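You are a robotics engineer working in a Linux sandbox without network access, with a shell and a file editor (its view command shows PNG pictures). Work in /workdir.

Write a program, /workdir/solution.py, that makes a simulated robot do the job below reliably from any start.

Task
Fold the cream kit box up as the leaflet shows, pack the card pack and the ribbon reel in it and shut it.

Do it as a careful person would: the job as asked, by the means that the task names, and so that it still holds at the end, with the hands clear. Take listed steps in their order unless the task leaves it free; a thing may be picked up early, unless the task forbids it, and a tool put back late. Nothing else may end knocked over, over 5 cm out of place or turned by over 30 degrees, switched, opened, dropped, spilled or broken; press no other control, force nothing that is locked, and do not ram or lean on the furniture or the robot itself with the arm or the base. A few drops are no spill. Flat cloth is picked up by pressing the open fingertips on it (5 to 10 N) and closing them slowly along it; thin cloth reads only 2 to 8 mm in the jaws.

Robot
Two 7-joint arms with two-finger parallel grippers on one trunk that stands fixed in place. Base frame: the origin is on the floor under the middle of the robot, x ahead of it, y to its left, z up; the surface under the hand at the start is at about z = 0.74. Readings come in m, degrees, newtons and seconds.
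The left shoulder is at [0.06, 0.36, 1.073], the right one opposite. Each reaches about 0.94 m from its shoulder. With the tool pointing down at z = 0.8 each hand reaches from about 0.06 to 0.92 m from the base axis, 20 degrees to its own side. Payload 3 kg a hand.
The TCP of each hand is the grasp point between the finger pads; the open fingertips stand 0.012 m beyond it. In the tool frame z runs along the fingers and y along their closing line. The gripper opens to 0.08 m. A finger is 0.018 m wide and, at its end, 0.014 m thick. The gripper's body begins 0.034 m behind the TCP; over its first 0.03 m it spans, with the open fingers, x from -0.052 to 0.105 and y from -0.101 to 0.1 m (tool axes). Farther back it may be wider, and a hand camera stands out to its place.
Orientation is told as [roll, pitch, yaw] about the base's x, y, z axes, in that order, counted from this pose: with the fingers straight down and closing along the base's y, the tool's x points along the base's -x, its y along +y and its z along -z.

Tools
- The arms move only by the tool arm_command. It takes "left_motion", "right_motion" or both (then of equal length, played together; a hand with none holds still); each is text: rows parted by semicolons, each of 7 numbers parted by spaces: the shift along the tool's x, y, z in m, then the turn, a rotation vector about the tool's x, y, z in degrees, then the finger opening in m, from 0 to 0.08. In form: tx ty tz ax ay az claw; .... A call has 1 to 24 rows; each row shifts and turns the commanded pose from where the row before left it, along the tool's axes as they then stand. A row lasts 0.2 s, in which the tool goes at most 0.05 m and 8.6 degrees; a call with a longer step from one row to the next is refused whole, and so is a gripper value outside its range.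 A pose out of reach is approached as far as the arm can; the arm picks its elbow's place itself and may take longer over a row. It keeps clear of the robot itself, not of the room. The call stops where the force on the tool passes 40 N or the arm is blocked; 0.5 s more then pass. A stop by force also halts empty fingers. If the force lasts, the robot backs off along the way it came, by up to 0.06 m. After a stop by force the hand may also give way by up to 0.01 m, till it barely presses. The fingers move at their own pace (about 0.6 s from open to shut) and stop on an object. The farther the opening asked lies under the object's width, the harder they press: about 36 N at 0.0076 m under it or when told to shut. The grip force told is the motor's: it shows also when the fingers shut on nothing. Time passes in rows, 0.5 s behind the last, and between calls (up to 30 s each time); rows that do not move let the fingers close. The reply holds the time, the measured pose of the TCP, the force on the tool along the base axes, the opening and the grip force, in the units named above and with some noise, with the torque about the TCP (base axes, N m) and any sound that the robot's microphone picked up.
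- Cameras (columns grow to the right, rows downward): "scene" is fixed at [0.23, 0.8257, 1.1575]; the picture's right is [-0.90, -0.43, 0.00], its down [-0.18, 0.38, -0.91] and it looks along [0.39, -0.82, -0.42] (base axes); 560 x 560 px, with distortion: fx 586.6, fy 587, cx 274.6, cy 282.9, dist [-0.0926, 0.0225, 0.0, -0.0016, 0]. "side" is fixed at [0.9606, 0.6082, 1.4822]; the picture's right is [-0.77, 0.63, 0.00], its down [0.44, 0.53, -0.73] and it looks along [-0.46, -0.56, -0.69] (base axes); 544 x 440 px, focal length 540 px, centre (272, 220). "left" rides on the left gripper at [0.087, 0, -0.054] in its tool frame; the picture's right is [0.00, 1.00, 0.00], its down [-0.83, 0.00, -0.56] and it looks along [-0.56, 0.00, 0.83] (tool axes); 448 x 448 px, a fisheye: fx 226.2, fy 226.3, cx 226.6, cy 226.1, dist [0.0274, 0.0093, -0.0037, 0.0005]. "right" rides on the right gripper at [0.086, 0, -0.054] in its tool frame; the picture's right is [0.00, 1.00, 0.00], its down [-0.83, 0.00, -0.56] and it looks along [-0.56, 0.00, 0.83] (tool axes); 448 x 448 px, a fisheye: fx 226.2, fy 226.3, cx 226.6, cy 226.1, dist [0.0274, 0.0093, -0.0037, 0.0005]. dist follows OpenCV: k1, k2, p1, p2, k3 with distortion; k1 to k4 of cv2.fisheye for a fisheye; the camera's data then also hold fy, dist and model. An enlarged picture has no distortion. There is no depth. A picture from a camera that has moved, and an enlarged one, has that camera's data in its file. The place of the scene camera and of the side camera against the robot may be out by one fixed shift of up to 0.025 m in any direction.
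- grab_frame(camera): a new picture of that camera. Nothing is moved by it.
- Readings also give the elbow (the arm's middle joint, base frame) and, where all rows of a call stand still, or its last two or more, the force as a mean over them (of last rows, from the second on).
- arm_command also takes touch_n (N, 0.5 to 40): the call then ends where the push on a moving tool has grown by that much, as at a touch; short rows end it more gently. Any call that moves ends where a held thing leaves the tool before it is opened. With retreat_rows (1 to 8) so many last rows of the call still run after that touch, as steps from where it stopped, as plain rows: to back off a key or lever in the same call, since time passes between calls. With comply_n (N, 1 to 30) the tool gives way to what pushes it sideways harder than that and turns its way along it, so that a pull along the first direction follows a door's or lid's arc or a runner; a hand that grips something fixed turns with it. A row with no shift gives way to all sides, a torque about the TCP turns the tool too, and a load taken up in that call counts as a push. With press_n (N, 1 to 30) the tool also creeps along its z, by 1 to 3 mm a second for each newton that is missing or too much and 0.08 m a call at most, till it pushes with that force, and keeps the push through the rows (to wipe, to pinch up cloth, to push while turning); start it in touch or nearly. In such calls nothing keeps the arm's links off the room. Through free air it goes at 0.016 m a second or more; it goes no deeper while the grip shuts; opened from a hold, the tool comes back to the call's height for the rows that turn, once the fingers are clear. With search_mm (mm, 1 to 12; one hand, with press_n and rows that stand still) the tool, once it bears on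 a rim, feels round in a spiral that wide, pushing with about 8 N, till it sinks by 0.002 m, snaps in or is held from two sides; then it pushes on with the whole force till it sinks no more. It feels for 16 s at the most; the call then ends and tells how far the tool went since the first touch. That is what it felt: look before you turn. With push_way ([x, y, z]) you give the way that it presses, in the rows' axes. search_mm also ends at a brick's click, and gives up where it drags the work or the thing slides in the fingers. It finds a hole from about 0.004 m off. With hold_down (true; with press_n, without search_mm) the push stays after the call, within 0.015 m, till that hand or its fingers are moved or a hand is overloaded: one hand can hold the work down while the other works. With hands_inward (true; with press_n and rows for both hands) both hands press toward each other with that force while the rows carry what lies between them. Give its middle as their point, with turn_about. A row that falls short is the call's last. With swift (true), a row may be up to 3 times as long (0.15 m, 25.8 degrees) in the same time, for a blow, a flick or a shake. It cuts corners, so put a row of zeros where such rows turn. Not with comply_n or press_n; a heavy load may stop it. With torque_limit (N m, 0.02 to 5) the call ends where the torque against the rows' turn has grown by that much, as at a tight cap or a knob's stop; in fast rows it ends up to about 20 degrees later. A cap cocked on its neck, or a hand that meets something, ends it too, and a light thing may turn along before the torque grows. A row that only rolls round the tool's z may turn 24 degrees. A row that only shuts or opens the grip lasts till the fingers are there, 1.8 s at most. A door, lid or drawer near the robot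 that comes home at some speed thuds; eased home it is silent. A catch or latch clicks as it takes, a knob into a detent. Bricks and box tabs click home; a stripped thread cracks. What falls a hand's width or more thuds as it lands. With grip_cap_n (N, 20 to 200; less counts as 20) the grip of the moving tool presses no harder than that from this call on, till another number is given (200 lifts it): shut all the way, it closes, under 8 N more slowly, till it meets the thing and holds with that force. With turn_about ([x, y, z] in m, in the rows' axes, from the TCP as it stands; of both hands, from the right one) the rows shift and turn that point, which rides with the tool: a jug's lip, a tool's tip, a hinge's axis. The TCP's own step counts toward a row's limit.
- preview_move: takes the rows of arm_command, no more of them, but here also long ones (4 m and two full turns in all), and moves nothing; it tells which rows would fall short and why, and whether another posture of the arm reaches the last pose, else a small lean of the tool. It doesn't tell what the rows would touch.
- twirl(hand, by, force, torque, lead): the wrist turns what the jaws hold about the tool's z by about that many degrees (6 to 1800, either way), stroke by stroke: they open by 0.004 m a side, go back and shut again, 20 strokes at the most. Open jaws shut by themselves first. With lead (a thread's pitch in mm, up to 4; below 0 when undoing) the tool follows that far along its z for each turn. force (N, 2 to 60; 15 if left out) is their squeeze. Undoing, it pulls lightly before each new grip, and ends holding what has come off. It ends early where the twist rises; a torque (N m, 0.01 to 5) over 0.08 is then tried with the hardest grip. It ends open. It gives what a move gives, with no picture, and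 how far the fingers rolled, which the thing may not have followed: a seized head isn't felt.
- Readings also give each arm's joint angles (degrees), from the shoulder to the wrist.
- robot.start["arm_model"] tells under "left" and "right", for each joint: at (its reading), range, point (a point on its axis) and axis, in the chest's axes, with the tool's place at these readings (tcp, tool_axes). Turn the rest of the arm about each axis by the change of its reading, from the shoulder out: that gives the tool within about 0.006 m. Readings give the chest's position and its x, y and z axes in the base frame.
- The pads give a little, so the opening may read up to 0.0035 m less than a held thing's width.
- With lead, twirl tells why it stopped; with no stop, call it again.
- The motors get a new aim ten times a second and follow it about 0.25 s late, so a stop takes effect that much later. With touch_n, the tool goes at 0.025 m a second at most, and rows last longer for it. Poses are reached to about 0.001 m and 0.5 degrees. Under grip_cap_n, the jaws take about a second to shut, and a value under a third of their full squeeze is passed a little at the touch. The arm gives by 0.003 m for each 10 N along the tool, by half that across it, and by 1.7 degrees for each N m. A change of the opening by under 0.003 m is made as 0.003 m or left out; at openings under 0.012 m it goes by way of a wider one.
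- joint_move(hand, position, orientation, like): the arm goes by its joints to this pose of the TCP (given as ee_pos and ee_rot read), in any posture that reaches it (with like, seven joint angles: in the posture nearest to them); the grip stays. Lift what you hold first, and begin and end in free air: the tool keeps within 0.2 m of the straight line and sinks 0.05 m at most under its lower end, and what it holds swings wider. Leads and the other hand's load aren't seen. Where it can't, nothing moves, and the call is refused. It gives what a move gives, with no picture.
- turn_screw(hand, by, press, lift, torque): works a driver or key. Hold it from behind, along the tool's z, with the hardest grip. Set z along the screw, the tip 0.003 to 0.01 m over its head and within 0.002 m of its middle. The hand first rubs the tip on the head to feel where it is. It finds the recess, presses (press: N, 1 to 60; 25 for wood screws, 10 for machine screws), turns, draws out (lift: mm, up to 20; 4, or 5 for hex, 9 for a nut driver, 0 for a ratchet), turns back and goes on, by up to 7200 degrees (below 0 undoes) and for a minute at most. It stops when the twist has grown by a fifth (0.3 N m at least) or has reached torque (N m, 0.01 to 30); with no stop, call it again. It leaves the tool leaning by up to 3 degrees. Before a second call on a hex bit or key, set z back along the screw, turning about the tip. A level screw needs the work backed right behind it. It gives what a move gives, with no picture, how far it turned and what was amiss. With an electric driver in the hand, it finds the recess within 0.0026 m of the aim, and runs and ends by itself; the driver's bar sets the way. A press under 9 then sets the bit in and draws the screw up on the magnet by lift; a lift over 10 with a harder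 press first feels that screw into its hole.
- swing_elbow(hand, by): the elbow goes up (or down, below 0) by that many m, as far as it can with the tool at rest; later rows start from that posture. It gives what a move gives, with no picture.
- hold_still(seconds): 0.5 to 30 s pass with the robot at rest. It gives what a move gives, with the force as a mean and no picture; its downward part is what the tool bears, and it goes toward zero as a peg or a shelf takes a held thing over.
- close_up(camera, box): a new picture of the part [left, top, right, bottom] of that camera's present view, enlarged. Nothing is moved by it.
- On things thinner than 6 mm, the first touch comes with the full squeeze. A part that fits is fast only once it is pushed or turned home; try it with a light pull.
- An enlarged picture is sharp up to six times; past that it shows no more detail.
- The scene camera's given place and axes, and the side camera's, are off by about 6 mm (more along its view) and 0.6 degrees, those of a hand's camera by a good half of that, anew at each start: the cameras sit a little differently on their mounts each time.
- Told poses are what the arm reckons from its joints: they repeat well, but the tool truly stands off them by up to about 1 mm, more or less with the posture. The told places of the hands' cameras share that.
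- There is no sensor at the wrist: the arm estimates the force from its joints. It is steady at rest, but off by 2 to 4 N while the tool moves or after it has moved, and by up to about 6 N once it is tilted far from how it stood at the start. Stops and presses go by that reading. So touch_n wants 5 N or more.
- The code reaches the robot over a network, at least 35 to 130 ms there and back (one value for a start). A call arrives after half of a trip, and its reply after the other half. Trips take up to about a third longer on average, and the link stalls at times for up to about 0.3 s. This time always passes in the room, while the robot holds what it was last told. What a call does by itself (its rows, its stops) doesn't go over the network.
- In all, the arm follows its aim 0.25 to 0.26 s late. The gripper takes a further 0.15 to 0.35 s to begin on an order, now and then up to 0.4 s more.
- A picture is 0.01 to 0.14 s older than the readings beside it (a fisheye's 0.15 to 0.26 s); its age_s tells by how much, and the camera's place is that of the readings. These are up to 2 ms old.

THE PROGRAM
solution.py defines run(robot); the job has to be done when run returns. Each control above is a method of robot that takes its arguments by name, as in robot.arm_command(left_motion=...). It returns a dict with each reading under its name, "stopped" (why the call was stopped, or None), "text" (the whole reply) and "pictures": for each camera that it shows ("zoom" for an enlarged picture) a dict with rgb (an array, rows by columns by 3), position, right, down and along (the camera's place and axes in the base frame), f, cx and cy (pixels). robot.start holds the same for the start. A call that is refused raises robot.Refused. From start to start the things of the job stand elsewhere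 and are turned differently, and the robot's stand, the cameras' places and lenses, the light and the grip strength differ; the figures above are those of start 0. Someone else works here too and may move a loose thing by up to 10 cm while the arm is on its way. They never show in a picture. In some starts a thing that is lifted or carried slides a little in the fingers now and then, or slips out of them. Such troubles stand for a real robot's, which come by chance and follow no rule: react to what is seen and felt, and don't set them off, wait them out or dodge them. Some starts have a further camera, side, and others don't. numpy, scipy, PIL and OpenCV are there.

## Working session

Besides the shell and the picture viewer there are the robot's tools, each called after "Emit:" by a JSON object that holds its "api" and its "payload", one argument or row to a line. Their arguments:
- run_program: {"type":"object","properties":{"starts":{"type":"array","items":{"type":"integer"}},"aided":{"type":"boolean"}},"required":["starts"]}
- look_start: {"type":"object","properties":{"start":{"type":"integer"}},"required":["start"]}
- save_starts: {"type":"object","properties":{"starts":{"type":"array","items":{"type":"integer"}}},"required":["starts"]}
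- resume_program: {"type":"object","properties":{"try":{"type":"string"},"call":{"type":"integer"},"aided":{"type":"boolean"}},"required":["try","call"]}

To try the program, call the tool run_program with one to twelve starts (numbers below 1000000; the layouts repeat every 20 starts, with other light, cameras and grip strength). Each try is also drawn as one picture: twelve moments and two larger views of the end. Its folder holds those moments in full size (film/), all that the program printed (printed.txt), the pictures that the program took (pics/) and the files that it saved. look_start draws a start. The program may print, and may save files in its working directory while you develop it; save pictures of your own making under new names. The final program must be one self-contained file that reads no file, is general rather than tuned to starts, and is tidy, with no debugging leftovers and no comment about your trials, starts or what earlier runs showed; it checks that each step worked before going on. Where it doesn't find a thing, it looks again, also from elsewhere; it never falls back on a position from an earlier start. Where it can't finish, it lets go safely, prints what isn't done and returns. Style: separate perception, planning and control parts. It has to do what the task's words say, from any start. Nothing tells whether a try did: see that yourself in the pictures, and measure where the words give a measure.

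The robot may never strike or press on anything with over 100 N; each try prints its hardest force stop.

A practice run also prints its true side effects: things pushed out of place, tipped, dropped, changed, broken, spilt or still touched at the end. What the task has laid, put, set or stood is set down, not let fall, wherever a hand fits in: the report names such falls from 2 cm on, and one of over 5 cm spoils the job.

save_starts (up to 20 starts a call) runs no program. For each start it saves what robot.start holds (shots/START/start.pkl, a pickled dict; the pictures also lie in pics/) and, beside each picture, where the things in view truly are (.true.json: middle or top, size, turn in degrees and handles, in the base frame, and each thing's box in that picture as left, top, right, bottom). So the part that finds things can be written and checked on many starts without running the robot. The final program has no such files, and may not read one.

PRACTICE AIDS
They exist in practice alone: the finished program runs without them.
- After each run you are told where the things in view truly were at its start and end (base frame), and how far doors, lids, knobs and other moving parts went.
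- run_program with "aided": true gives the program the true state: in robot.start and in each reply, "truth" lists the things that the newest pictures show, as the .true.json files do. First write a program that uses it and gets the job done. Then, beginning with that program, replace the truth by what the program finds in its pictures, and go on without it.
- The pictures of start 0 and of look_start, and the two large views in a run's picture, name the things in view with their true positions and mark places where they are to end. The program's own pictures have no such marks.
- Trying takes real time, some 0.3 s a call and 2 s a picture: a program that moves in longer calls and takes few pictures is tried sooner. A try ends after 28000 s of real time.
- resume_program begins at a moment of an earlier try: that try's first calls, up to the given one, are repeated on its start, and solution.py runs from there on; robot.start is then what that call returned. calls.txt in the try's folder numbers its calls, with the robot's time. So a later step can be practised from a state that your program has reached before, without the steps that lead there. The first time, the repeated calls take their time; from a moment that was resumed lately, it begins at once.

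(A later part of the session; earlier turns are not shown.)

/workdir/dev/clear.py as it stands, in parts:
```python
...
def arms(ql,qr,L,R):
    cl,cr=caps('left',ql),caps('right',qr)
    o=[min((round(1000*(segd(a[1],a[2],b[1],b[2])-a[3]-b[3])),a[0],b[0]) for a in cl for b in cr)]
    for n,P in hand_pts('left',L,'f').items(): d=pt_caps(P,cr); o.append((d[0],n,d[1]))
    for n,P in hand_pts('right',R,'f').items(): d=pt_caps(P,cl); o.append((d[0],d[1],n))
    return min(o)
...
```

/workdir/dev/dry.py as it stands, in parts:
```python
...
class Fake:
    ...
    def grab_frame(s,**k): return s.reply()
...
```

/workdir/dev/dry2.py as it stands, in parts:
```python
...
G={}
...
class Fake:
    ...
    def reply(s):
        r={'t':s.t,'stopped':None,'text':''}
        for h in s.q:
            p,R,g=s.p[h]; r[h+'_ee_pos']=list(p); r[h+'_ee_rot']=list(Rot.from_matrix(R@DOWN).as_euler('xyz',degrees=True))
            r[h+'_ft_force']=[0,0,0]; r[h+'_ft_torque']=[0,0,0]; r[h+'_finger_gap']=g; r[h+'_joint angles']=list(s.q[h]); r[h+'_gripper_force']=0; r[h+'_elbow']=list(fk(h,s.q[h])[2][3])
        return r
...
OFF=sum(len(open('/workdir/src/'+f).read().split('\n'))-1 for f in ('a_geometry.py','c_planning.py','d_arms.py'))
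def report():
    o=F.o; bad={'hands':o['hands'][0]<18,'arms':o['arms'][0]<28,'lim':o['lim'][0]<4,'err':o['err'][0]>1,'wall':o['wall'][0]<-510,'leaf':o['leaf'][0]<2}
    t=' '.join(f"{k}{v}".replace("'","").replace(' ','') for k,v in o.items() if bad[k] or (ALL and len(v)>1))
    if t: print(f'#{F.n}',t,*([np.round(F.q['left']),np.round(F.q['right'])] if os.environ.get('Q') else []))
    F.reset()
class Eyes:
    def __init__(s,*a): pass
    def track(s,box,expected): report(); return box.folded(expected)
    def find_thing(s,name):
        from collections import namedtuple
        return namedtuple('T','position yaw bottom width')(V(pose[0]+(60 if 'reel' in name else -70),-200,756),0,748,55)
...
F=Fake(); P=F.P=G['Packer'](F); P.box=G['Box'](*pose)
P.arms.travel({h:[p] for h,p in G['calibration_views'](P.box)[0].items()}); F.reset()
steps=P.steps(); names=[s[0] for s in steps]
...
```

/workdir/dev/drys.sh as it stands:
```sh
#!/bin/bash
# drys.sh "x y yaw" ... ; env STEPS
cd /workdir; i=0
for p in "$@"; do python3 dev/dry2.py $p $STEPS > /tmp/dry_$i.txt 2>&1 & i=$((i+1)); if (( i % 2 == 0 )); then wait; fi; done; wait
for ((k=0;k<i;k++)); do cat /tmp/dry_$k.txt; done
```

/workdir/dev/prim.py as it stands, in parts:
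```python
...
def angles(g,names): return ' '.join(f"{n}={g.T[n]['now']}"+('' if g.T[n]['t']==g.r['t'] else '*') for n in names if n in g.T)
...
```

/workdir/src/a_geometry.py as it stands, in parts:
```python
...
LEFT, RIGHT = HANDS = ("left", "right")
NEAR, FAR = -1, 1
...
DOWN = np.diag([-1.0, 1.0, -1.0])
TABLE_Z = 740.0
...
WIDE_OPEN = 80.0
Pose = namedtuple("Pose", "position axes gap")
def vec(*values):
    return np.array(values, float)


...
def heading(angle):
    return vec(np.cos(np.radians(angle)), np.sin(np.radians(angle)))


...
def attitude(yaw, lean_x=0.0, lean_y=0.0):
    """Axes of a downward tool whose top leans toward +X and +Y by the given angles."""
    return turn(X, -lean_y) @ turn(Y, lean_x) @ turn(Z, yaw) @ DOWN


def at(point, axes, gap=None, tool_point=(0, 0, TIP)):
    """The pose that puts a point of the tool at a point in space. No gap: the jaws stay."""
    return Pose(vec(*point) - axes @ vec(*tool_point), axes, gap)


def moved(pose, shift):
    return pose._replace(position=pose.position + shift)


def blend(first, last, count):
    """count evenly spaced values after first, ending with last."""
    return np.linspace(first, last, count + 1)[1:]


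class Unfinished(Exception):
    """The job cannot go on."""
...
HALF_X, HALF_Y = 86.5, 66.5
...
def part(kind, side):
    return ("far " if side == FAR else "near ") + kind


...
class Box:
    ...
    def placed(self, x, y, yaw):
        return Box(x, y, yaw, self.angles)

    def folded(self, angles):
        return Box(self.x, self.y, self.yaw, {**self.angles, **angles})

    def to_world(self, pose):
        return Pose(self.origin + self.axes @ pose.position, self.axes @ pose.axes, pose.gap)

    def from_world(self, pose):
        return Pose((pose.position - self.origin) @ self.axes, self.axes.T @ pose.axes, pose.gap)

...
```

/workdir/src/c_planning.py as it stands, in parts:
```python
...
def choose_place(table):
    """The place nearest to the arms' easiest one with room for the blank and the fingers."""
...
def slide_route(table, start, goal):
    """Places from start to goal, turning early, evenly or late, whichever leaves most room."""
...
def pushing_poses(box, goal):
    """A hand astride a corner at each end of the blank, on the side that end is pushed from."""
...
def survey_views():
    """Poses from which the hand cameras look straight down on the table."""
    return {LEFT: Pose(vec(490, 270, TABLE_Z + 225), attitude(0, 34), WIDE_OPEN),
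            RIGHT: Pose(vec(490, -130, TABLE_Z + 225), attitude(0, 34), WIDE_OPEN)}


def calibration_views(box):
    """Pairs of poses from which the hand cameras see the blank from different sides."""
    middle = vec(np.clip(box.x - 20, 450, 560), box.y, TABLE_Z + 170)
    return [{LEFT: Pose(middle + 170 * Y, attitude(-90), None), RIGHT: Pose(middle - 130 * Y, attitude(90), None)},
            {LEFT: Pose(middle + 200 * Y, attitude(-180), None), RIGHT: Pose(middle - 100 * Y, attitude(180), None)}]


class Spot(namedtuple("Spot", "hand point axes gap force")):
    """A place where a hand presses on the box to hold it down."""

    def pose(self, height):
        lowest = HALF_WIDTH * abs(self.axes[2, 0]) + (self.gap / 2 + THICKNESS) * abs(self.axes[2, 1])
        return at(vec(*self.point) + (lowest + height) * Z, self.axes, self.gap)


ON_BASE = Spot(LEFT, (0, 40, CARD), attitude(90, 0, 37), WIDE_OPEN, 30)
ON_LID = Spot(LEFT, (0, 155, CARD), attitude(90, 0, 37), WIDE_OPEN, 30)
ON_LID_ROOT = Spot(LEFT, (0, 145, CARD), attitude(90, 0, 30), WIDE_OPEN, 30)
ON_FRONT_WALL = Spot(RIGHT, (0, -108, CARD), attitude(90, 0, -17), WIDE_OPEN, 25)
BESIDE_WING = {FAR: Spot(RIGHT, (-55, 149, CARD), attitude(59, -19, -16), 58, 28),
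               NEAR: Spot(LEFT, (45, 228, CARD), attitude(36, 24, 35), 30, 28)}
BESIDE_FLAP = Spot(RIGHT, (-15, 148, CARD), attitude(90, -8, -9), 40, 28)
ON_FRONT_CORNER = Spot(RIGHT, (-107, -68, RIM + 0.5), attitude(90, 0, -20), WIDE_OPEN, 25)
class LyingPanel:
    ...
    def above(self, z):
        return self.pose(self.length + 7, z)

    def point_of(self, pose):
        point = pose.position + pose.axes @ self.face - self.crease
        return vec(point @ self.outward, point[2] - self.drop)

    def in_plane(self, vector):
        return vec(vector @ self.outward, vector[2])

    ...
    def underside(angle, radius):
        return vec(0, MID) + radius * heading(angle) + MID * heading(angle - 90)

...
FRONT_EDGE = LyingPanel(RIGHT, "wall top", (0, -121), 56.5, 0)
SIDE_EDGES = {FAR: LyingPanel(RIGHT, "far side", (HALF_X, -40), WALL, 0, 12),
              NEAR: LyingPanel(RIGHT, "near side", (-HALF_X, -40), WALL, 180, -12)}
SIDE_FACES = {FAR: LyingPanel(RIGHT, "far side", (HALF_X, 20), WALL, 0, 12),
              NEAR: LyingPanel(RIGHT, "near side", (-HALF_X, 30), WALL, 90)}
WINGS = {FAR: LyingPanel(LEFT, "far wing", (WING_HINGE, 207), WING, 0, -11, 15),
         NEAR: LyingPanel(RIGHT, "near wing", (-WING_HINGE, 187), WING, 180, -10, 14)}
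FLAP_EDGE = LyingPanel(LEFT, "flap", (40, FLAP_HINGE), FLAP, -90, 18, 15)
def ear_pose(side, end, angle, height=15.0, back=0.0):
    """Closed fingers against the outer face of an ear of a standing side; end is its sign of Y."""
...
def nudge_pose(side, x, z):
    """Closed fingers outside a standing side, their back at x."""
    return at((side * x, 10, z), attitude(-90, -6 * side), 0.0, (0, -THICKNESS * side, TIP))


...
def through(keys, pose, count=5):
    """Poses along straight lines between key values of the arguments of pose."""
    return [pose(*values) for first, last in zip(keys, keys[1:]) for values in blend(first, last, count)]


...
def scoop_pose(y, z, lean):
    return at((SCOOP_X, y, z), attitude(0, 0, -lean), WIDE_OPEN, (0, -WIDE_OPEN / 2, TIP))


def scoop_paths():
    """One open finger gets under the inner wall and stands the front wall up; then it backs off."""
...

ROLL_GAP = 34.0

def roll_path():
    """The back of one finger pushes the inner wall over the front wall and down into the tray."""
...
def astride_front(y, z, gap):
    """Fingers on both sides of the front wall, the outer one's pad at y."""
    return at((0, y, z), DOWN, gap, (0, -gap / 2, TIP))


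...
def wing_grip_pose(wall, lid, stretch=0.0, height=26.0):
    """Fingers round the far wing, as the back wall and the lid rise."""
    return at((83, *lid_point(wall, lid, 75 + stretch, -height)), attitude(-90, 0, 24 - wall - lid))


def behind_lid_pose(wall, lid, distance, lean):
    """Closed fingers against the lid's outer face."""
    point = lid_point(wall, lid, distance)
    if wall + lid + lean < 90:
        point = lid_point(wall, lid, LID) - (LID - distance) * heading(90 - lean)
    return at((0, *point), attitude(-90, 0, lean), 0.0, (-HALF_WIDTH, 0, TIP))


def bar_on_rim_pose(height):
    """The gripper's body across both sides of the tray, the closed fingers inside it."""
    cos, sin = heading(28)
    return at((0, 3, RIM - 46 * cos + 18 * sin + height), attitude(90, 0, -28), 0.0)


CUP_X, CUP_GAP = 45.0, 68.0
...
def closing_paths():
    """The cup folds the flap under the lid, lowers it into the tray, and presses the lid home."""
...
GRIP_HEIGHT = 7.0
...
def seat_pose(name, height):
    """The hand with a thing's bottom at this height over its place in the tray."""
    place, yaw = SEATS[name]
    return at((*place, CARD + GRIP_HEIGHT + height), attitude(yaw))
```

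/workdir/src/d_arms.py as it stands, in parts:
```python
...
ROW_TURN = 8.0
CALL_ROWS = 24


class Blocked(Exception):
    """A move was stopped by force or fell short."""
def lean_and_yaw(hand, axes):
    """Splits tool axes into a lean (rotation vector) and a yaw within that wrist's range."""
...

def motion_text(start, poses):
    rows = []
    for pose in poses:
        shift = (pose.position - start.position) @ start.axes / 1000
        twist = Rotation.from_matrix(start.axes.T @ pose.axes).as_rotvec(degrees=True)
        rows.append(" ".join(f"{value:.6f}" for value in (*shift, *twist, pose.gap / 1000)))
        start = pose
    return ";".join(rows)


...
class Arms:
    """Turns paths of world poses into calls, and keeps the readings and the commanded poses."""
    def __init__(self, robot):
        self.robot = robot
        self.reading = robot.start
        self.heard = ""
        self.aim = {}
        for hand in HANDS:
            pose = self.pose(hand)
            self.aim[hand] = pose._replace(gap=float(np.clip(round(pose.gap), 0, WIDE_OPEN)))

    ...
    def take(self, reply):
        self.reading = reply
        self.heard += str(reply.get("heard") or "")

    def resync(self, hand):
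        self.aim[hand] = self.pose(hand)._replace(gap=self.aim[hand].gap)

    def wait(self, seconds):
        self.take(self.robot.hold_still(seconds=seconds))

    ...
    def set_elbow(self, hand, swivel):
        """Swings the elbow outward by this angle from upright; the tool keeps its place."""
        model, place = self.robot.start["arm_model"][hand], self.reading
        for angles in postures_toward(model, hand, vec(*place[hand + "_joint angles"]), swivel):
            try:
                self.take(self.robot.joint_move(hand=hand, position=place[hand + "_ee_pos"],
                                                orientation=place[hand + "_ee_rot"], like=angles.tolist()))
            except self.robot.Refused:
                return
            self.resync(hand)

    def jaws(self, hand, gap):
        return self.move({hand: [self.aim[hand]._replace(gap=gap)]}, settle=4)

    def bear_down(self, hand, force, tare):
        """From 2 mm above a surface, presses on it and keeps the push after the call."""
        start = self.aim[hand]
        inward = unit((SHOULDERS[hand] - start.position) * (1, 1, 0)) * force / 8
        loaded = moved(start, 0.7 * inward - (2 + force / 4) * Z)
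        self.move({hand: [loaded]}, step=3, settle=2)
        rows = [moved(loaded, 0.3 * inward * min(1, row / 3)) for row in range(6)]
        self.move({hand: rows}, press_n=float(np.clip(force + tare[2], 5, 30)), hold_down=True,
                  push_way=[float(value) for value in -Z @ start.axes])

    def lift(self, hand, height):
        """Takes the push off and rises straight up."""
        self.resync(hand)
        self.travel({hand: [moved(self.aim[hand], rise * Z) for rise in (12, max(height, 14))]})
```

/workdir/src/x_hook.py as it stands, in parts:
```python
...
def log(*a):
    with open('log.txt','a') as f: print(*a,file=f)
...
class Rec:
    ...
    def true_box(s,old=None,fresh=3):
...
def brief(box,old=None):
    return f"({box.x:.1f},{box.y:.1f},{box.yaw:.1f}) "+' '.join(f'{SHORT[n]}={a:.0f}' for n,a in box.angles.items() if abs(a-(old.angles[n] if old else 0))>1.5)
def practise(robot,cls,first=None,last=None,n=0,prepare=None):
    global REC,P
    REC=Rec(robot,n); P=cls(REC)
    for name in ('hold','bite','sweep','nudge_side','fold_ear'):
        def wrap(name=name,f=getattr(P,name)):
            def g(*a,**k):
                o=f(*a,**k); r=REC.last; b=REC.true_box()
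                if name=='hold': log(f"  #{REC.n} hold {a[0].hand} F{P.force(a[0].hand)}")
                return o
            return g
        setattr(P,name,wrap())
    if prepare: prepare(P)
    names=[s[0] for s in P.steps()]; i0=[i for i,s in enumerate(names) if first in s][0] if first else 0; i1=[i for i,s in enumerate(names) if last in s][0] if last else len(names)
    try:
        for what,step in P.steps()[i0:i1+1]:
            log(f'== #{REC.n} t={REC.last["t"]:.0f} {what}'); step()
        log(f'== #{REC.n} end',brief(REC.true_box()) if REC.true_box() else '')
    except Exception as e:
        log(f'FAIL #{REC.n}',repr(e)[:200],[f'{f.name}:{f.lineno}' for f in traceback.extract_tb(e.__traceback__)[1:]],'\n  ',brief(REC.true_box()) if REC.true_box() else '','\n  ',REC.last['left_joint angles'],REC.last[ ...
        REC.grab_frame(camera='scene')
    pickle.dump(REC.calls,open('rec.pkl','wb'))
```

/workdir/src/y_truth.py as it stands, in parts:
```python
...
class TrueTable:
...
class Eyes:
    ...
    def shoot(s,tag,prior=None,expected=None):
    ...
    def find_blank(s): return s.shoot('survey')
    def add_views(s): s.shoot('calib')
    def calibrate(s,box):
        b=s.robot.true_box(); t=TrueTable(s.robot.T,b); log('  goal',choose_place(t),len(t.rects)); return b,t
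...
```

View /tmp/m.png

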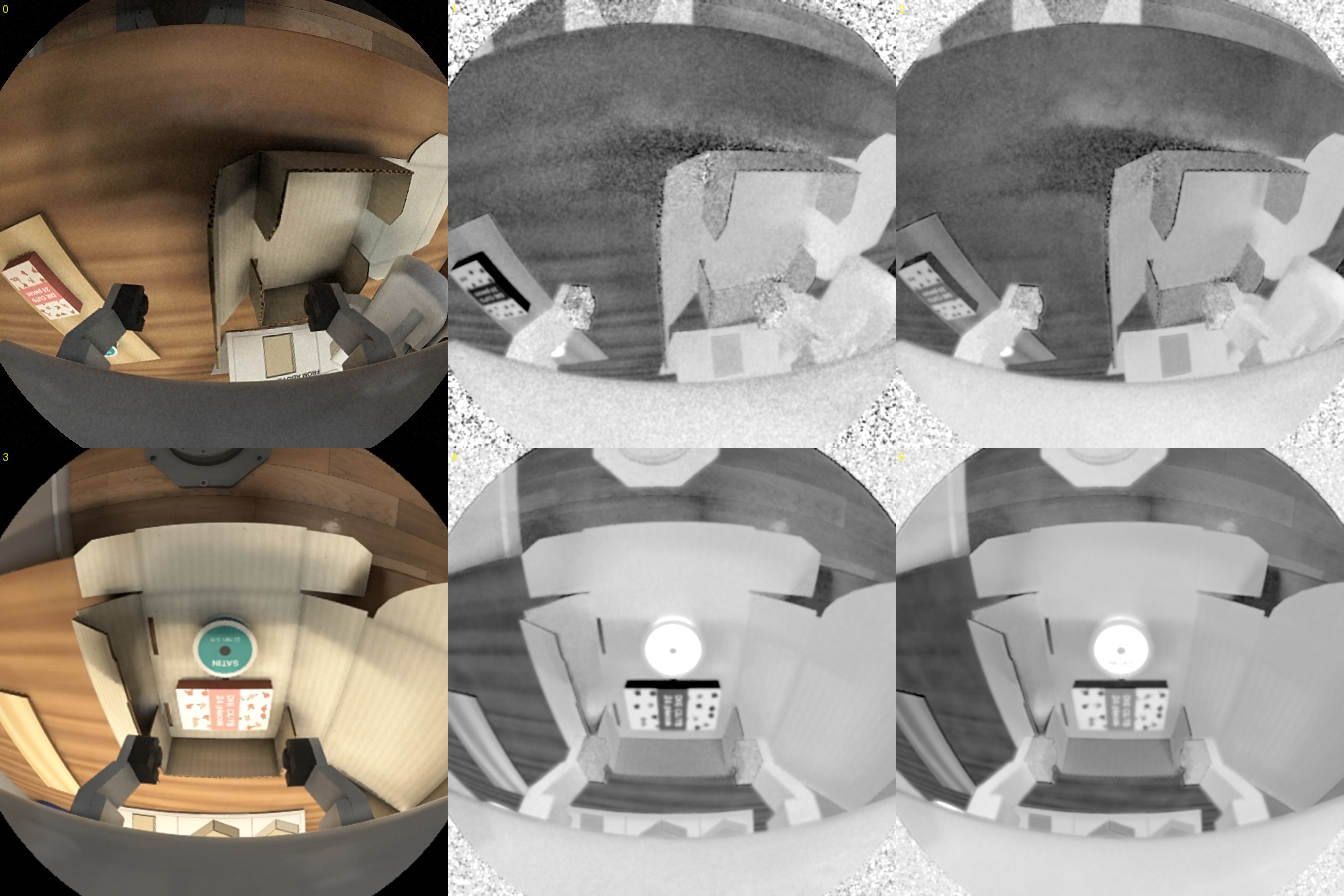

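```bash
cd /workdir; cp src/e_job.py dev/e_job_v1.txt; cat > src/e_job.py <<'E'

# ======================================================================================
# Control: the job, stage by stage
# ======================================================================================

ATTEMPTS = 4
SIDES = (FAR, NEAR)

Stage = namedtuple("Stage", "what action done usual")


class Packer:
    """Each stage starts and ends with both hands parked, where their cameras see the whole box."""

    def __init__(self, robot):
        self.arms = Arms(robot)
        self.eyes = Eyes(robot, self.arms)
        self.box = self.table = self.goal = None
        self.holder = None
        self.packed = set()

    # ---- moving and looking, in the box frame

    def move(self, hand, path, **options):
        return self.arms.move({hand: [self.box.to_world(pose) for pose in path]}, **options)

    def travel(self, hand, *path, step=40.0):
        return self.arms.travel({hand: [self.box.to_world(pose) for pose in path]}, step)

    def ready(self, hand, *path, elbow=0):
        for pose in path:
            self.travel(hand, pose)
            self.arms.set_elbow(hand, elbow)

    def force(self, hand):
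        return self.arms.force(hand) @ self.box.axes

    def angle(self, *names):
        return sum(self.box.angles[name] for name in names)

    def below(self, kind, least):
        """The sides on which that kind of panel is folded by less than least."""
        return [side for side in SIDES if self.angle(part(kind, side)) < least]

    def look(self, usual=None):
        """Follows the box through the small shifts that working on it causes."""
        box = self.eyes.follow(self.box, usual or {})
        if box is None:
            raise Blocked("the box is not where it was")
        self.box = box

    def park(self):
        for hand in sorted(HANDS, key=lambda hand: hand == self.holder):
            self.arms.withdraw(hand)
        self.holder = None
        for share in (0.6, 1.0):
            self.arms.travel({hand: [on_the_way(hand, self.arms.aim[hand], self.box.to_world(pose), share)]
                              for hand, pose in PARKED.items()})
            for hand in HANDS:
                self.arms.set_elbow(hand, 0)

    def inspect(self, usual):
        box = self.eyes.find_box(self.box, usual)
        if box is None:
            self.arms.travel({hand: [pose] for hand, pose in survey_views().items()})
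            box = self.eyes.find_box(self.box, usual)
            if box is None:
                raise Unfinished("the box is out of sight")
        shifted = np.linalg.norm(box.origin - self.box.origin) > 25
        self.box = box
        if shifted:
            self.park()
            self.box = self.eyes.find_box(box, usual) or box

    # ---- skills

    def approach(self, hand, above, pose):
        """Comes down gently, in case something stands in the way."""
        self.travel(hand, above)
        if not self.move(hand, [pose], step=10, touch_n=10):
            raise Blocked("something is in the way")

    def bear_down(self, hand, force, tare):
        self.holder = hand
        self.arms.bear_down(hand, force, tare)

    def hold(self, spot):
        self.approach(spot.hand, spot.pose(62), spot.pose(8))
        self.move(spot.hand, [spot.pose(2)], settle=2)
        self.bear_down(spot.hand, spot.force, self.arms.force(spot.hand))

    def bite(self, panel, push, stops=(9, 18, 30, 48), ramp=10):
        """Raises a flat panel: the fingers push on its cut edge and carry it up by friction."""
        hand, length = panel.hand, panel.length

        def go(points, **options):
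            self.move(hand, [panel.pose(*point) for point in points], settle=2, **options)
            return panel.point_of(self.box.from_world(self.arms.pose(hand))), panel.in_plane(self.force(hand))

        self.travel(hand, panel.above(70))
        self.look()
        self.travel(hand, panel.above(10))
        _, tare = go([(length + 7, 10)])
        aim = vec(length - 3, -1)
        point, force = go([(length + 6, -0.5), aim], step=4)
        for _ in range(3):
            missing = push - (force - tare)[0]
            if missing < 2:
                break
            aim[0] -= min(0.36 * missing, 4)
            point, force = go([aim])
        offset = vec(point[0] - length, aim[1])
        squeeze, angle = point[0] - aim[0], 0
        for stop in stops:
            point, force = go([(*offset + panel.underside(a, length) - squeeze * heading(a) * (1, 0.8),
                                np.interp(a, (1, 9), (-2, ramp))) for a in blend(angle, stop, 4)])
            wanted = push * (1 - max(0, stop - 20) / 90)
            squeeze += np.clip(0.3 * (wanted - (force - tare) @ heading(stop)), -2.5, 2.5)
            angle = stop
        self.move(hand, [panel.above(point[1] + 4)], step=10)
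        self.travel(hand, panel.above(80))

    def sweep(self, panel, top, dwell=10):
        """Folds a raised panel past its place and lets the crease set."""
        down, over, back = panel.sweep(top)
        self.travel(panel.hand, *down[:1], step=20)
        self.move(panel.hand, down[1:] + over, step=10, settle=2)
        self.arms.wait(dwell)
        self.travel(panel.hand, *back, step=20)

    def bite_and_sweep(self, panel, top, dwell=10):
        if self.angle(panel.name) < RAISED:
            self.bite(panel, 9)
        self.travel(panel.hand, panel.above(80))
        self.look({panel.name: 18})
        self.sweep(panel, top, dwell)

    def fold_ear(self, hand, side, end, top=147):
        self.travel(hand, ear_pose(side, end, 0, 65, 16))
        self.travel(hand, ear_pose(side, end, 0, 15, 16), step=20)
        self.move(hand, [ear_pose(side, end, 0, 15, back) for back in (10, 5, 0)]
                  + [ear_pose(side, end, angle) for angle in blend(0, top, 19)], settle=2)
        self.arms.wait(8)
        self.travel(hand, *[ear_pose(side, end, angle) for angle in blend(top, 45, 7)], ear_pose(side, end, 45, 85))

    def nudge_side(self, side):
        """Stands a side up again after its ears have pulled it back."""
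        self.travel(LEFT, nudge_pose(side, 108, 90))
        self.move(LEFT, [nudge_pose(side, 108, 42), nudge_pose(side, HALF_X, 42)], step=20, settle=2)
        self.travel(LEFT, nudge_pose(side, 104, 42), nudge_pose(side, 104, 90), step=20)

    # ---- the stages

    def survey(self):
        """Finds the blank, calibrates the hand cameras on it and maps the table."""
        for shift in (0, 60, -50):
            self.arms.travel({hand: [moved(pose, shift * X)] for hand, pose in survey_views().items()})
            box = self.eyes.find_blank()
            if box is None:
                continue
            for views in calibration_views(box):
                self.arms.travel({hand: [pose] for hand, pose in views.items()})
                self.eyes.add_views()
            self.box = self.eyes.calibrate(box)
            if self.box is not None:
                self.table = self.eyes.map_table(self.box)
                self.goal = choose_place(self.table)
                return
        raise Unfinished("the flat box is out of sight")

    def in_place(self):
        return np.all(np.abs(self.box.place - self.goal) < (8, 8, 3))

    def slide_blank(self):
        """Pushes the flat blank by two of its corners, the fingertips just above the table."""
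        corners = pushing_poses(self.box, self.goal)

        def paths(places, z):
            return {hand: [self.box.placed(*place).to_world(moved(corners[hand], z * Z)) for place in places]
                    for hand in HANDS}

        self.arms.travel(paths([self.box.place], 130))
        self.arms.travel(paths([self.box.place], 50))
        self.look()
        self.arms.travel(paths([self.box.place], 12))
        self.arms.travel(paths([self.box.place], 1), step=5)
        route = slide_route(self.table, self.box.place, self.goal)
        for first in range(0, len(route), 14):
            self.arms.travel(paths(route[first:first + 14], 1))
        self.box = self.box.placed(*self.goal)
        self.arms.travel(paths([self.goal], 100))

    def raise_edges(self):
        self.ready(LEFT, at((0, 170, 150), attitude(45)))
        self.ready(RIGHT, at((0, -180, 130), DOWN, 0.0))
        self.hold(ON_BASE)
        if self.angle("wall top", "inner wall") < 1.5 * RAISED:
            self.bite(FRONT_EDGE, 14, (10, 22, 36, 55, 72), ramp=-2)
            self.look({"inner wall": 25})
        for side in self.below("side", RAISED):
            panel = SIDE_EDGES[side]
            aside = at((side * 160, -120, 90), panel.axes)
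            self.ready(RIGHT, at((0, -150, 90), panel.axes))
            self.travel(RIGHT, aside)
            self.bite(panel, 10)
            self.travel(RIGHT, aside)
            self.box = self.box.folded({panel.name: 18})

    def hold_lid(self, spot):
        self.ready(LEFT, at((0, 220, 150), attitude(45)))
        self.hold(spot)

    def stand_sides(self):
        self.hold_lid(ON_LID)
        for side in self.below("side", STANDING)[::-1]:
            panel = SIDE_FACES[side]
            self.travel(RIGHT, at((side * 60, -20, 100), panel.axes, 0.0), panel.above(80))
            self.look()
            self.sweep(panel, 153)
            self.box = self.box.folded({panel.name: 86})
        self.travel(RIGHT, at((60, -60, 110), DOWN))

    def fold_front_ears(self):
        self.hold_lid(ON_LID)
        self.look()
        for side in self.below("front ear", STANDING):
            self.ready(RIGHT, at((0, -110, 100), attitude(90), 0.0))
            self.fold_ear(RIGHT, side, -1)

    def fold_back_ears(self):
        self.hold(ON_FRONT_WALL)
        self.look()
        for side in self.below("back ear", STANDING)[::-1]:
            self.ready(LEFT, at((0, 110, 100), attitude(-90), 0.0))
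            self.fold_ear(LEFT, side, 1)
        self.ready(LEFT, at((0, 110, 100), attitude(-90), 0.0))
        for side in self.below("side", UPRIGHT):
            self.nudge_side(side)

    def raise_front_wall(self):
        axes = attitude(90, 0, 31)
        self.ready(RIGHT, at((-30, -150, 120), DOWN))
        self.ready(LEFT, at((40, 160, 140), attitude(45)))
        self.approach(LEFT, at((HALF_X + 2, 35, 80), axes, 40.0), at((HALF_X + 2, 35, 38), axes))
        tare = self.arms.force(LEFT)
        self.arms.jaws(LEFT, 0.0)
        self.arms.resync(LEFT)
        self.bear_down(LEFT, 22, tare)
        self.look({"far side": 90})
        under, up, back = scoop_paths()
        self.travel(RIGHT, scoop_pose(-195, 70, 38))
        self.move(RIGHT, under, step=20)
        self.move(RIGHT, up, settle=2)
        self.arms.wait(6)
        self.travel(RIGHT, *back)

    def lock_front_wall(self):
        self.ready(RIGHT, at((0, -170, 125), DOWN))
        self.hold_lid(ON_LID_ROOT)
        self.look()
        path = roll_path()
        self.travel(RIGHT, at((0, -195, 125), attitude(0, 0, -30), ROLL_GAP), path[0])
        self.move(RIGHT, path[1:], settle=2)
        self.move(RIGHT, [astride_front(-80, z, ROLL_GAP) for z in (60, 19)], step=6, settle=2)
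        self.arms.clicks = 0
        for y, gap in ((-72, 34), (-70, 24), (-69, 15), (-68.5, 10)):
            self.arms.insist({RIGHT: [self.box.to_world(astride_front(y, 19, gap))]}, settle=4)
        z = 17.0
        while z > -3 and self.arms.clicks < 2 and self.force(RIGHT)[2] < 29:
            z -= min(4, 0.28 * (33 - self.force(RIGHT)[2]))
            self.arms.insist({RIGHT: [self.box.to_world(astride_front(-68.5, z, 10))]}, step=2, settle=2)
        self.arms.wait(5)
        self.arms.insist({RIGHT: [self.box.to_world(astride_front(-68.5, 16, 10))]})
        self.arms.insist({RIGHT: [self.box.to_world(astride_front(-76, 16, WIDE_OPEN))]}, settle=4)

    def fold_far_wing(self):
        self.ready(LEFT, at((120, 270, 140), DOWN, 0.0))
        self.ready(RIGHT, at((-30, -40, 150), attitude(59)), BESIDE_WING[FAR].pose(100))
        self.hold(BESIDE_WING[FAR])
        self.bite_and_sweep(WINGS[FAR], 151)

    def fold_near_wing(self):
        self.ready(LEFT, at((70, 290, 150), attitude(36), 30.0))
        self.ready(RIGHT, at((-110, 40, 150), attitude(150), 0.0), at((-140, 187, 100), attitude(180)))
        self.hold(BESIDE_WING[NEAR])
        self.bite_and_sweep(WINGS[NEAR], 151)
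        self.travel(RIGHT, at((-130, 40, 140), attitude(180)))

    def crease_flap(self):
        self.ready(LEFT, FLAP_EDGE.above(110))
        self.ready(RIGHT, at((-15, 110, 130), BESIDE_FLAP.axes))
        self.hold(BESIDE_FLAP)
        self.bite_and_sweep(FLAP_EDGE, 103, dwell=4)

    def raise_back_wall(self):
        self.ready(RIGHT, bar_on_rim_pose(85), elbow=18)
        self.approach(RIGHT, bar_on_rim_pose(45), bar_on_rim_pose(8))
        tare = self.arms.force(RIGHT)
        self.move(RIGHT, [bar_on_rim_pose(-8)], touch_n=6)
        self.arms.resync(RIGHT)
        self.bear_down(RIGHT, 23, tare)
        self.look()
        if self.angle("back wall") < RAISED:
            self.approach(LEFT, wing_grip_pose(0, 0, height=80)._replace(gap=30.0), wing_grip_pose(0, 0))
            self.arms.jaws(LEFT, 0.0)
            self.move(LEFT, [wing_grip_pose(wall, min(4, 0.4 * wall), min(0.5, wall / 10))
                             for wall in blend(0, 44, 20)], settle=2)
            self.arms.wait(5)
            self.move(LEFT, [wing_grip_pose(wall, 1) for wall in blend(44, 16, 7)], settle=2)
            self.arms.jaws(LEFT, 30.0)
            self.arms.resync(LEFT)
            self.travel(LEFT, wing_grip_pose(16, 1, height=90), at((60, 290, 150), attitude(-90, 0, 10)))
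        self.travel(LEFT, at((0, 290, 150), attitude(-90, 0, 25), 0.0), at((0, 260, 40), attitude(-90, 0, 35)))
        up, back = lid_raising_paths()
        self.move(LEFT, up, step=10, settle=2)
        self.arms.wait(8)
        self.travel(LEFT, *back)

    def pack(self, name):
        thing = self.eyes.find_thing(name)
        grip = at((*thing.position[:2], thing.bottom + GRIP_HEIGHT), attitude(thing.yaw), WIDE_OPEN)
        self.arms.travel({RIGHT: [moved(grip, 100 * Z)]})
        self.arms.set_elbow(RIGHT, 0)
        self.arms.travel({RIGHT: [grip]})
        self.arms.jaws(RIGHT, thing.width - 8)
        self.arms.travel({RIGHT: [moved(self.arms.aim[RIGHT], 75 * Z)]})
        self.travel(RIGHT, seat_pose(name, 80))
        self.travel(RIGHT, seat_pose(name, 10))
        self.move(RIGHT, [seat_pose(name, -3)], touch_n=5)
        self.arms.resync(RIGHT)
        self.arms.jaws(RIGHT, thing.width + 8)
        self.packed.add(name)

    def shut_lid(self):
        self.ready(RIGHT, ON_FRONT_CORNER.pose(62))
        self.hold(ON_FRONT_CORNER)
        self.look()
        fold, enter, home = closing_paths()
        self.ready(LEFT, at((CUP_X, 280, 200), DOWN, CUP_GAP))
        self.travel(LEFT, at((CUP_X, 250, 170), fold[0].axes), fold[0])
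        self.move(LEFT, fold[1:], settle=2)
        self.move(LEFT, enter, settle=2)
        self.arms.resync(RIGHT)
        start = self.arms.aim[RIGHT]
        self.arms.travel({RIGHT: [moved(start, 10 * Z), moved(start, self.box.axes @ vec(0, -50, 14))]}, step=10)
        self.holder = None
        self.travel(RIGHT, at((-30, -250, 120), attitude(90)))
        self.move(LEFT, home, settle=2)
        self.arms.wait(10)

    def stages(self):
        def both(kind, angle):
            return {part(kind, side): angle for side in SIDES}

        def packing(name):
            return Stage("pack the " + name, lambda: self.pack(name), lambda: name in self.packed, {})

        angle, below = self.angle, self.below
        return [
            Stage("slide the blank within easy reach", self.slide_blank, self.in_place, {}),
            Stage("raise the edges of the walls", self.raise_edges,
                  lambda: not below("side", RAISED) and angle("wall top", "inner wall") >= 1.5 * RAISED,
                  {**both("side", 18), "inner wall": 25}),
            Stage("stand the sides up", self.stand_sides, lambda: not below("side", STANDING),
                  {**both("side", 86), **both("front ear", -8), **both("back ear", -8)}),
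            Stage("fold the front ears in", self.fold_front_ears, lambda: not below("front ear", STANDING),
                  {**both("side", 80), **both("front ear", 86)}),
            Stage("fold the back ears in", self.fold_back_ears,
                  lambda: not below("back ear", STANDING) and not below("side", UPRIGHT - 3),
                  {**both("side", 88), **both("back ear", 86)}),
            Stage("raise the front wall", self.raise_front_wall, lambda: angle("front wall") >= 32,
                  {"front wall": 46}),
            Stage("roll the front wall in and lock its tabs", self.lock_front_wall,
                  lambda: angle("front wall") >= 84 and self.arms.clicks > 0,
                  {"front wall": 90, "wall top": 80, "inner wall": 100}),
            Stage("fold the lid's far wing", self.fold_far_wing, lambda: angle("far wing") >= 82, {"far wing": 88}),
            Stage("fold the lid's near wing", self.fold_near_wing, lambda: angle("near wing") >= 82,
                  {"near wing": 88}),
            Stage("crease the lid's flap", self.crease_flap, lambda: angle("flap") >= 42, {"flap": 58}),
            Stage("raise the back wall", self.raise_back_wall, lambda: angle("back wall") >= 33, {"back wall": 43}),
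            packing("card pack"),
            packing("ribbon reel"),
            Stage("shut the lid", self.shut_lid, lambda: angle("back wall", "lid") >= 174,
                  {"back wall": 88, "lid": 92, "flap": 86})]

    def carry_out(self, stage):
        for _ in range(ATTEMPTS):
            if stage.done():
                return
            try:
                stage.action()
            except Blocked:
                pass
            self.park()
            self.inspect(stage.usual)
        if not stage.done():
            raise Unfinished(f"it did not work in {ATTEMPTS} attempts")


def run(robot):
    packer = Packer(robot)
    packer.survey()
    packer.park()
    packer.inspect({})
    for stage in packer.stages():
        packer.carry_out(stage)
E
python3 - <<'E'
s=open('src/c_planning.py').read()
s=s.replace('''class Spot(''','''PARKED = {LEFT: at((0, 230, 210), attitude(-70), WIDE_OPEN), RIGHT: at((0, -110, 160), attitude(90), WIDE_OPEN)}

# Crease angles from which on a panel counts as raised, standing or upright.
RAISED, STANDING, UPRIGHT = 10.0, 74.0, 85.0


class Spot(''')
s=s.replace("attitude(90, 0, 37), WIDE_OPEN, 30)","attitude(90, 0, 37), WIDE_OPEN, 24)").replace("attitude(90, 0, 30), WIDE_OPEN, 30)","attitude(90, 0, 30), WIDE_OPEN, 24)").replace("WIDE_OPEN, 25)","WIDE_OPEN, 23)").replace("58, 28)","58, 26)").replace("30, 28)","30, 26)").replace("40, 28)","40, 24)")
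s=s.replace("ROLL_GAP = 34.0","ROLL_GAP = 44.0")
s=s.replace('''def bar_on_rim_pose''','''def lid_raising_paths():
    """Closed fingers get behind the lid and push the back wall upright; then they back off."""
    up = [(16, 0, 103, 35), (30, 2, 105, 45), (45, 3, 107, 45), (60, 4, 100, 38), (75, 4, 95, 28), (90, 6, 90, 18)]
    return ([behind_lid_pose(*up[0])] + through(up, behind_lid_pose),
            through([up[-1], (60, 4, 95, 38), (38, 2, 103, 48)], behind_lid_pose)
            + [at((0, 260, 100), attitude(-90, 0, 48))])


def bar_on_rim_pose''')
open('src/c_planning.py','w').write(s)
s=open('src/d_arms.py').read()
s=s.replace('''def motion_text(''','''def on_the_way(hand, start, goal, share):
    """A pose part of the way to goal, upright but not yet turned, or goal itself."""
    if share == 1:
        return goal
    position = start.position + share * (goal.position - start.position)
    position[2] = max(start.position[2], goal.position[2])
    return Pose(position, attitude(lean_and_yaw(hand, start.axes)[1]), None)


def motion_text(''')
s=s.replace('self.heard = ""','self.clicks = 0').replace('''self.heard += str(reply.get("heard") or "")''','''self.clicks += str(reply.get("heard")).count("click")''')
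a=s.index('    def jaws'); b=s.index('    def bear_down')
s=s[:a]+'''    def insist(self, paths, **options):
        """A move that is taken up again where the robot takes a yielding crease for a lost grip."""
        for _ in range(4):
            if self.move(paths, **options):
                return

    def jaws(self, hand, gap):
        return self.move({hand: [self.aim[hand]._replace(gap=gap)]}, settle=4)

'''+s[b:]
a=s.index('    def lift')
s=s[:a]+'''    def withdraw(self, hand):
        """Lets go, takes the push off and draws the hand out, along its fingers and then upward."""
        self.resync(hand)
        if self.reading[hand + "_gripper_force"] > 3 and self.pose(hand).gap > 1.5:
            self.jaws(hand, min(self.pose(hand).gap + 25, WIDE_OPEN))
        start = self.aim[hand]
        missing = TABLE_Z + CLEAR_HEIGHT - start.position[2]
        if missing > 0:
            clear = moved(start, 10 * Z - min(missing, 35) * start.axes[:, 2])
            top = moved(clear, max(TABLE_Z + CLEAR_HEIGHT - clear.position[2], 0) * Z)
            self.insist({hand: [moved(start, 10 * Z), clear, top]}, step=20, settle=1)
            self.resync(hand)
'''
s=s.replace("CALL_ROWS = 24\n","CALL_ROWS = 24\nCLEAR_HEIGHT = 115.0\n")
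open('src/d_arms.py','w').write(s)

s=open('src/y_truth.py').read()
a=s.index('    def calibrate'); b=s.index('    def find_thing')
s=s[:a]+'''    def calibrate(s,box): return s.robot.true_box()
    def map_table(s,b):
        t=TrueTable(s.robot.T,b); log('  goal',choose_place(t),len(t.rects)); return t
    def follow(s,box,expected): return s.shoot('look',box,expected)
    def find_box(s,box,expected): return s.shoot('PARK',box,expected)
'''+s[b:]
open('src/y_truth.py','w').write(s)
s=open('src/x_hook.py').read()
a=s.index('def practise')
s=s[:a]+'''def practise(robot,cls,first=None,last=None,n=0,prepare=None):
    global REC,P
    if 'arm_model' not in robot.start: robot.start['arm_model']=ARM_MODEL
    REC=Rec(robot,n); P=cls(REC)
    try:
        if prepare: prepare(P)
        else: P.survey(); P.park(); P.inspect({})
        stages=P.stages(); names=[s.what for s in stages]; i0=[i for i,s in enumerate(names) if first in s][0] if first else 0; i1=[i for i,s in enumerate(names) if last in s][0] if last else len(names)
        for st in stages[i0:i1+1]:
            def action(st=st):
                log(f'== #{REC.n} t={REC.last["t"]:.0f} {st.what}')
                try: st.action()
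                except Blocked as e:
                    log(f'BLOCKED #{REC.n}',str(e)[:60],[f'{f.name}:{f.lineno}' for f in traceback.extract_tb(e.__traceback__)[1:] if f.name not in ('move','travel')]); raise
            P.carry_out(st._replace(action=action))
        log(f'== #{REC.n} end',brief(REC.true_box()) if REC.true_box() else '')
    except Exception as e:
        log(f'FAIL #{REC.n}',repr(e)[:200],[f'{f.name}:{f.lineno}' for f in traceback.extract_tb(e.__traceback__)[1:]],'\\n  ',brief(REC.true_box()) if REC.true_box() else '','\\n  ',REC.last['left_joint angles'],REC.last['right_joint angles'],REC.last['left_ft_force'],REC.last['right_ft_force'])
        REC.grab_frame(camera='scene')
    pickle.dump(REC.calls,open('rec.pkl','wb'))
def from_truth(P):
    P.box=P.eyes.shoot('resume'); P.table=TrueTable(REC.T,P.box); P.goal=P.box.place
'''
import sys; sys.path.insert(0,'dev'); import truth as TR
s+='ARM_MODEL='+repr(TR.start(16)['arm_model'])+'\n'
open('src/x_hook.py','w').write(s)

s=open('dev/dry2.py').read()
s=s.replace("    def track(s,box,expected): report(); return box.folded(expected)","    def follow(s,box,expected): return box.folded(expected)\n    def find_box(s,box,expected): return box.folded(expected)")
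a=s.index("P.arms.travel({h:[p] for h,p in G['calibration_views']")
s=s[:a]+'''P.arms.travel({h:[p] for h,p in G['calibration_views'](P.box)[0].items()}); P.park(); report()
steps=P.stages(); names=[s.what for s in steps]
i0=[i for i,s in enumerate(names) if sys.argv[4] in s][0] if len(sys.argv)>4 else 1
i1=[i for i,s in enumerate(names) if sys.argv[5] in s][0] if len(sys.argv)>5 else 99
for st in steps[:i0]: P.box=P.box.folded(st.usual)
for st in steps[i0:i1+1]:
    st.action(); report(); P.park(); report(st.what); P.inspect(st.usual)
print(pose,'calls',F.n,'t',round(F.t),'dev',round(1000*getattr(F,'dev',0)))
'''
s=s.replace("def report():","def report(tag=''):").replace("print(f'#{F.n}',t,","print(f'#{F.n}',tag,t,")
open('dev/dry2.py','w').write(s)
E
dev/drys.sh "416 120 0" "545 70 0"
```

```text
#63  hands(17,bar,bar,raise_edges:205/bite:111)
#299  arms(23,w6,l7,crease_flap:293/bite_and_sweep:133/bite:111)
[416.0, 120.0, 0.0] calls 376 t 739 dev 4
#63  hands(17,bar,bar,raise_edges:205/bite:111)
[545.0, 70.0, 0.0] calls 354 t 739 dev 3
```

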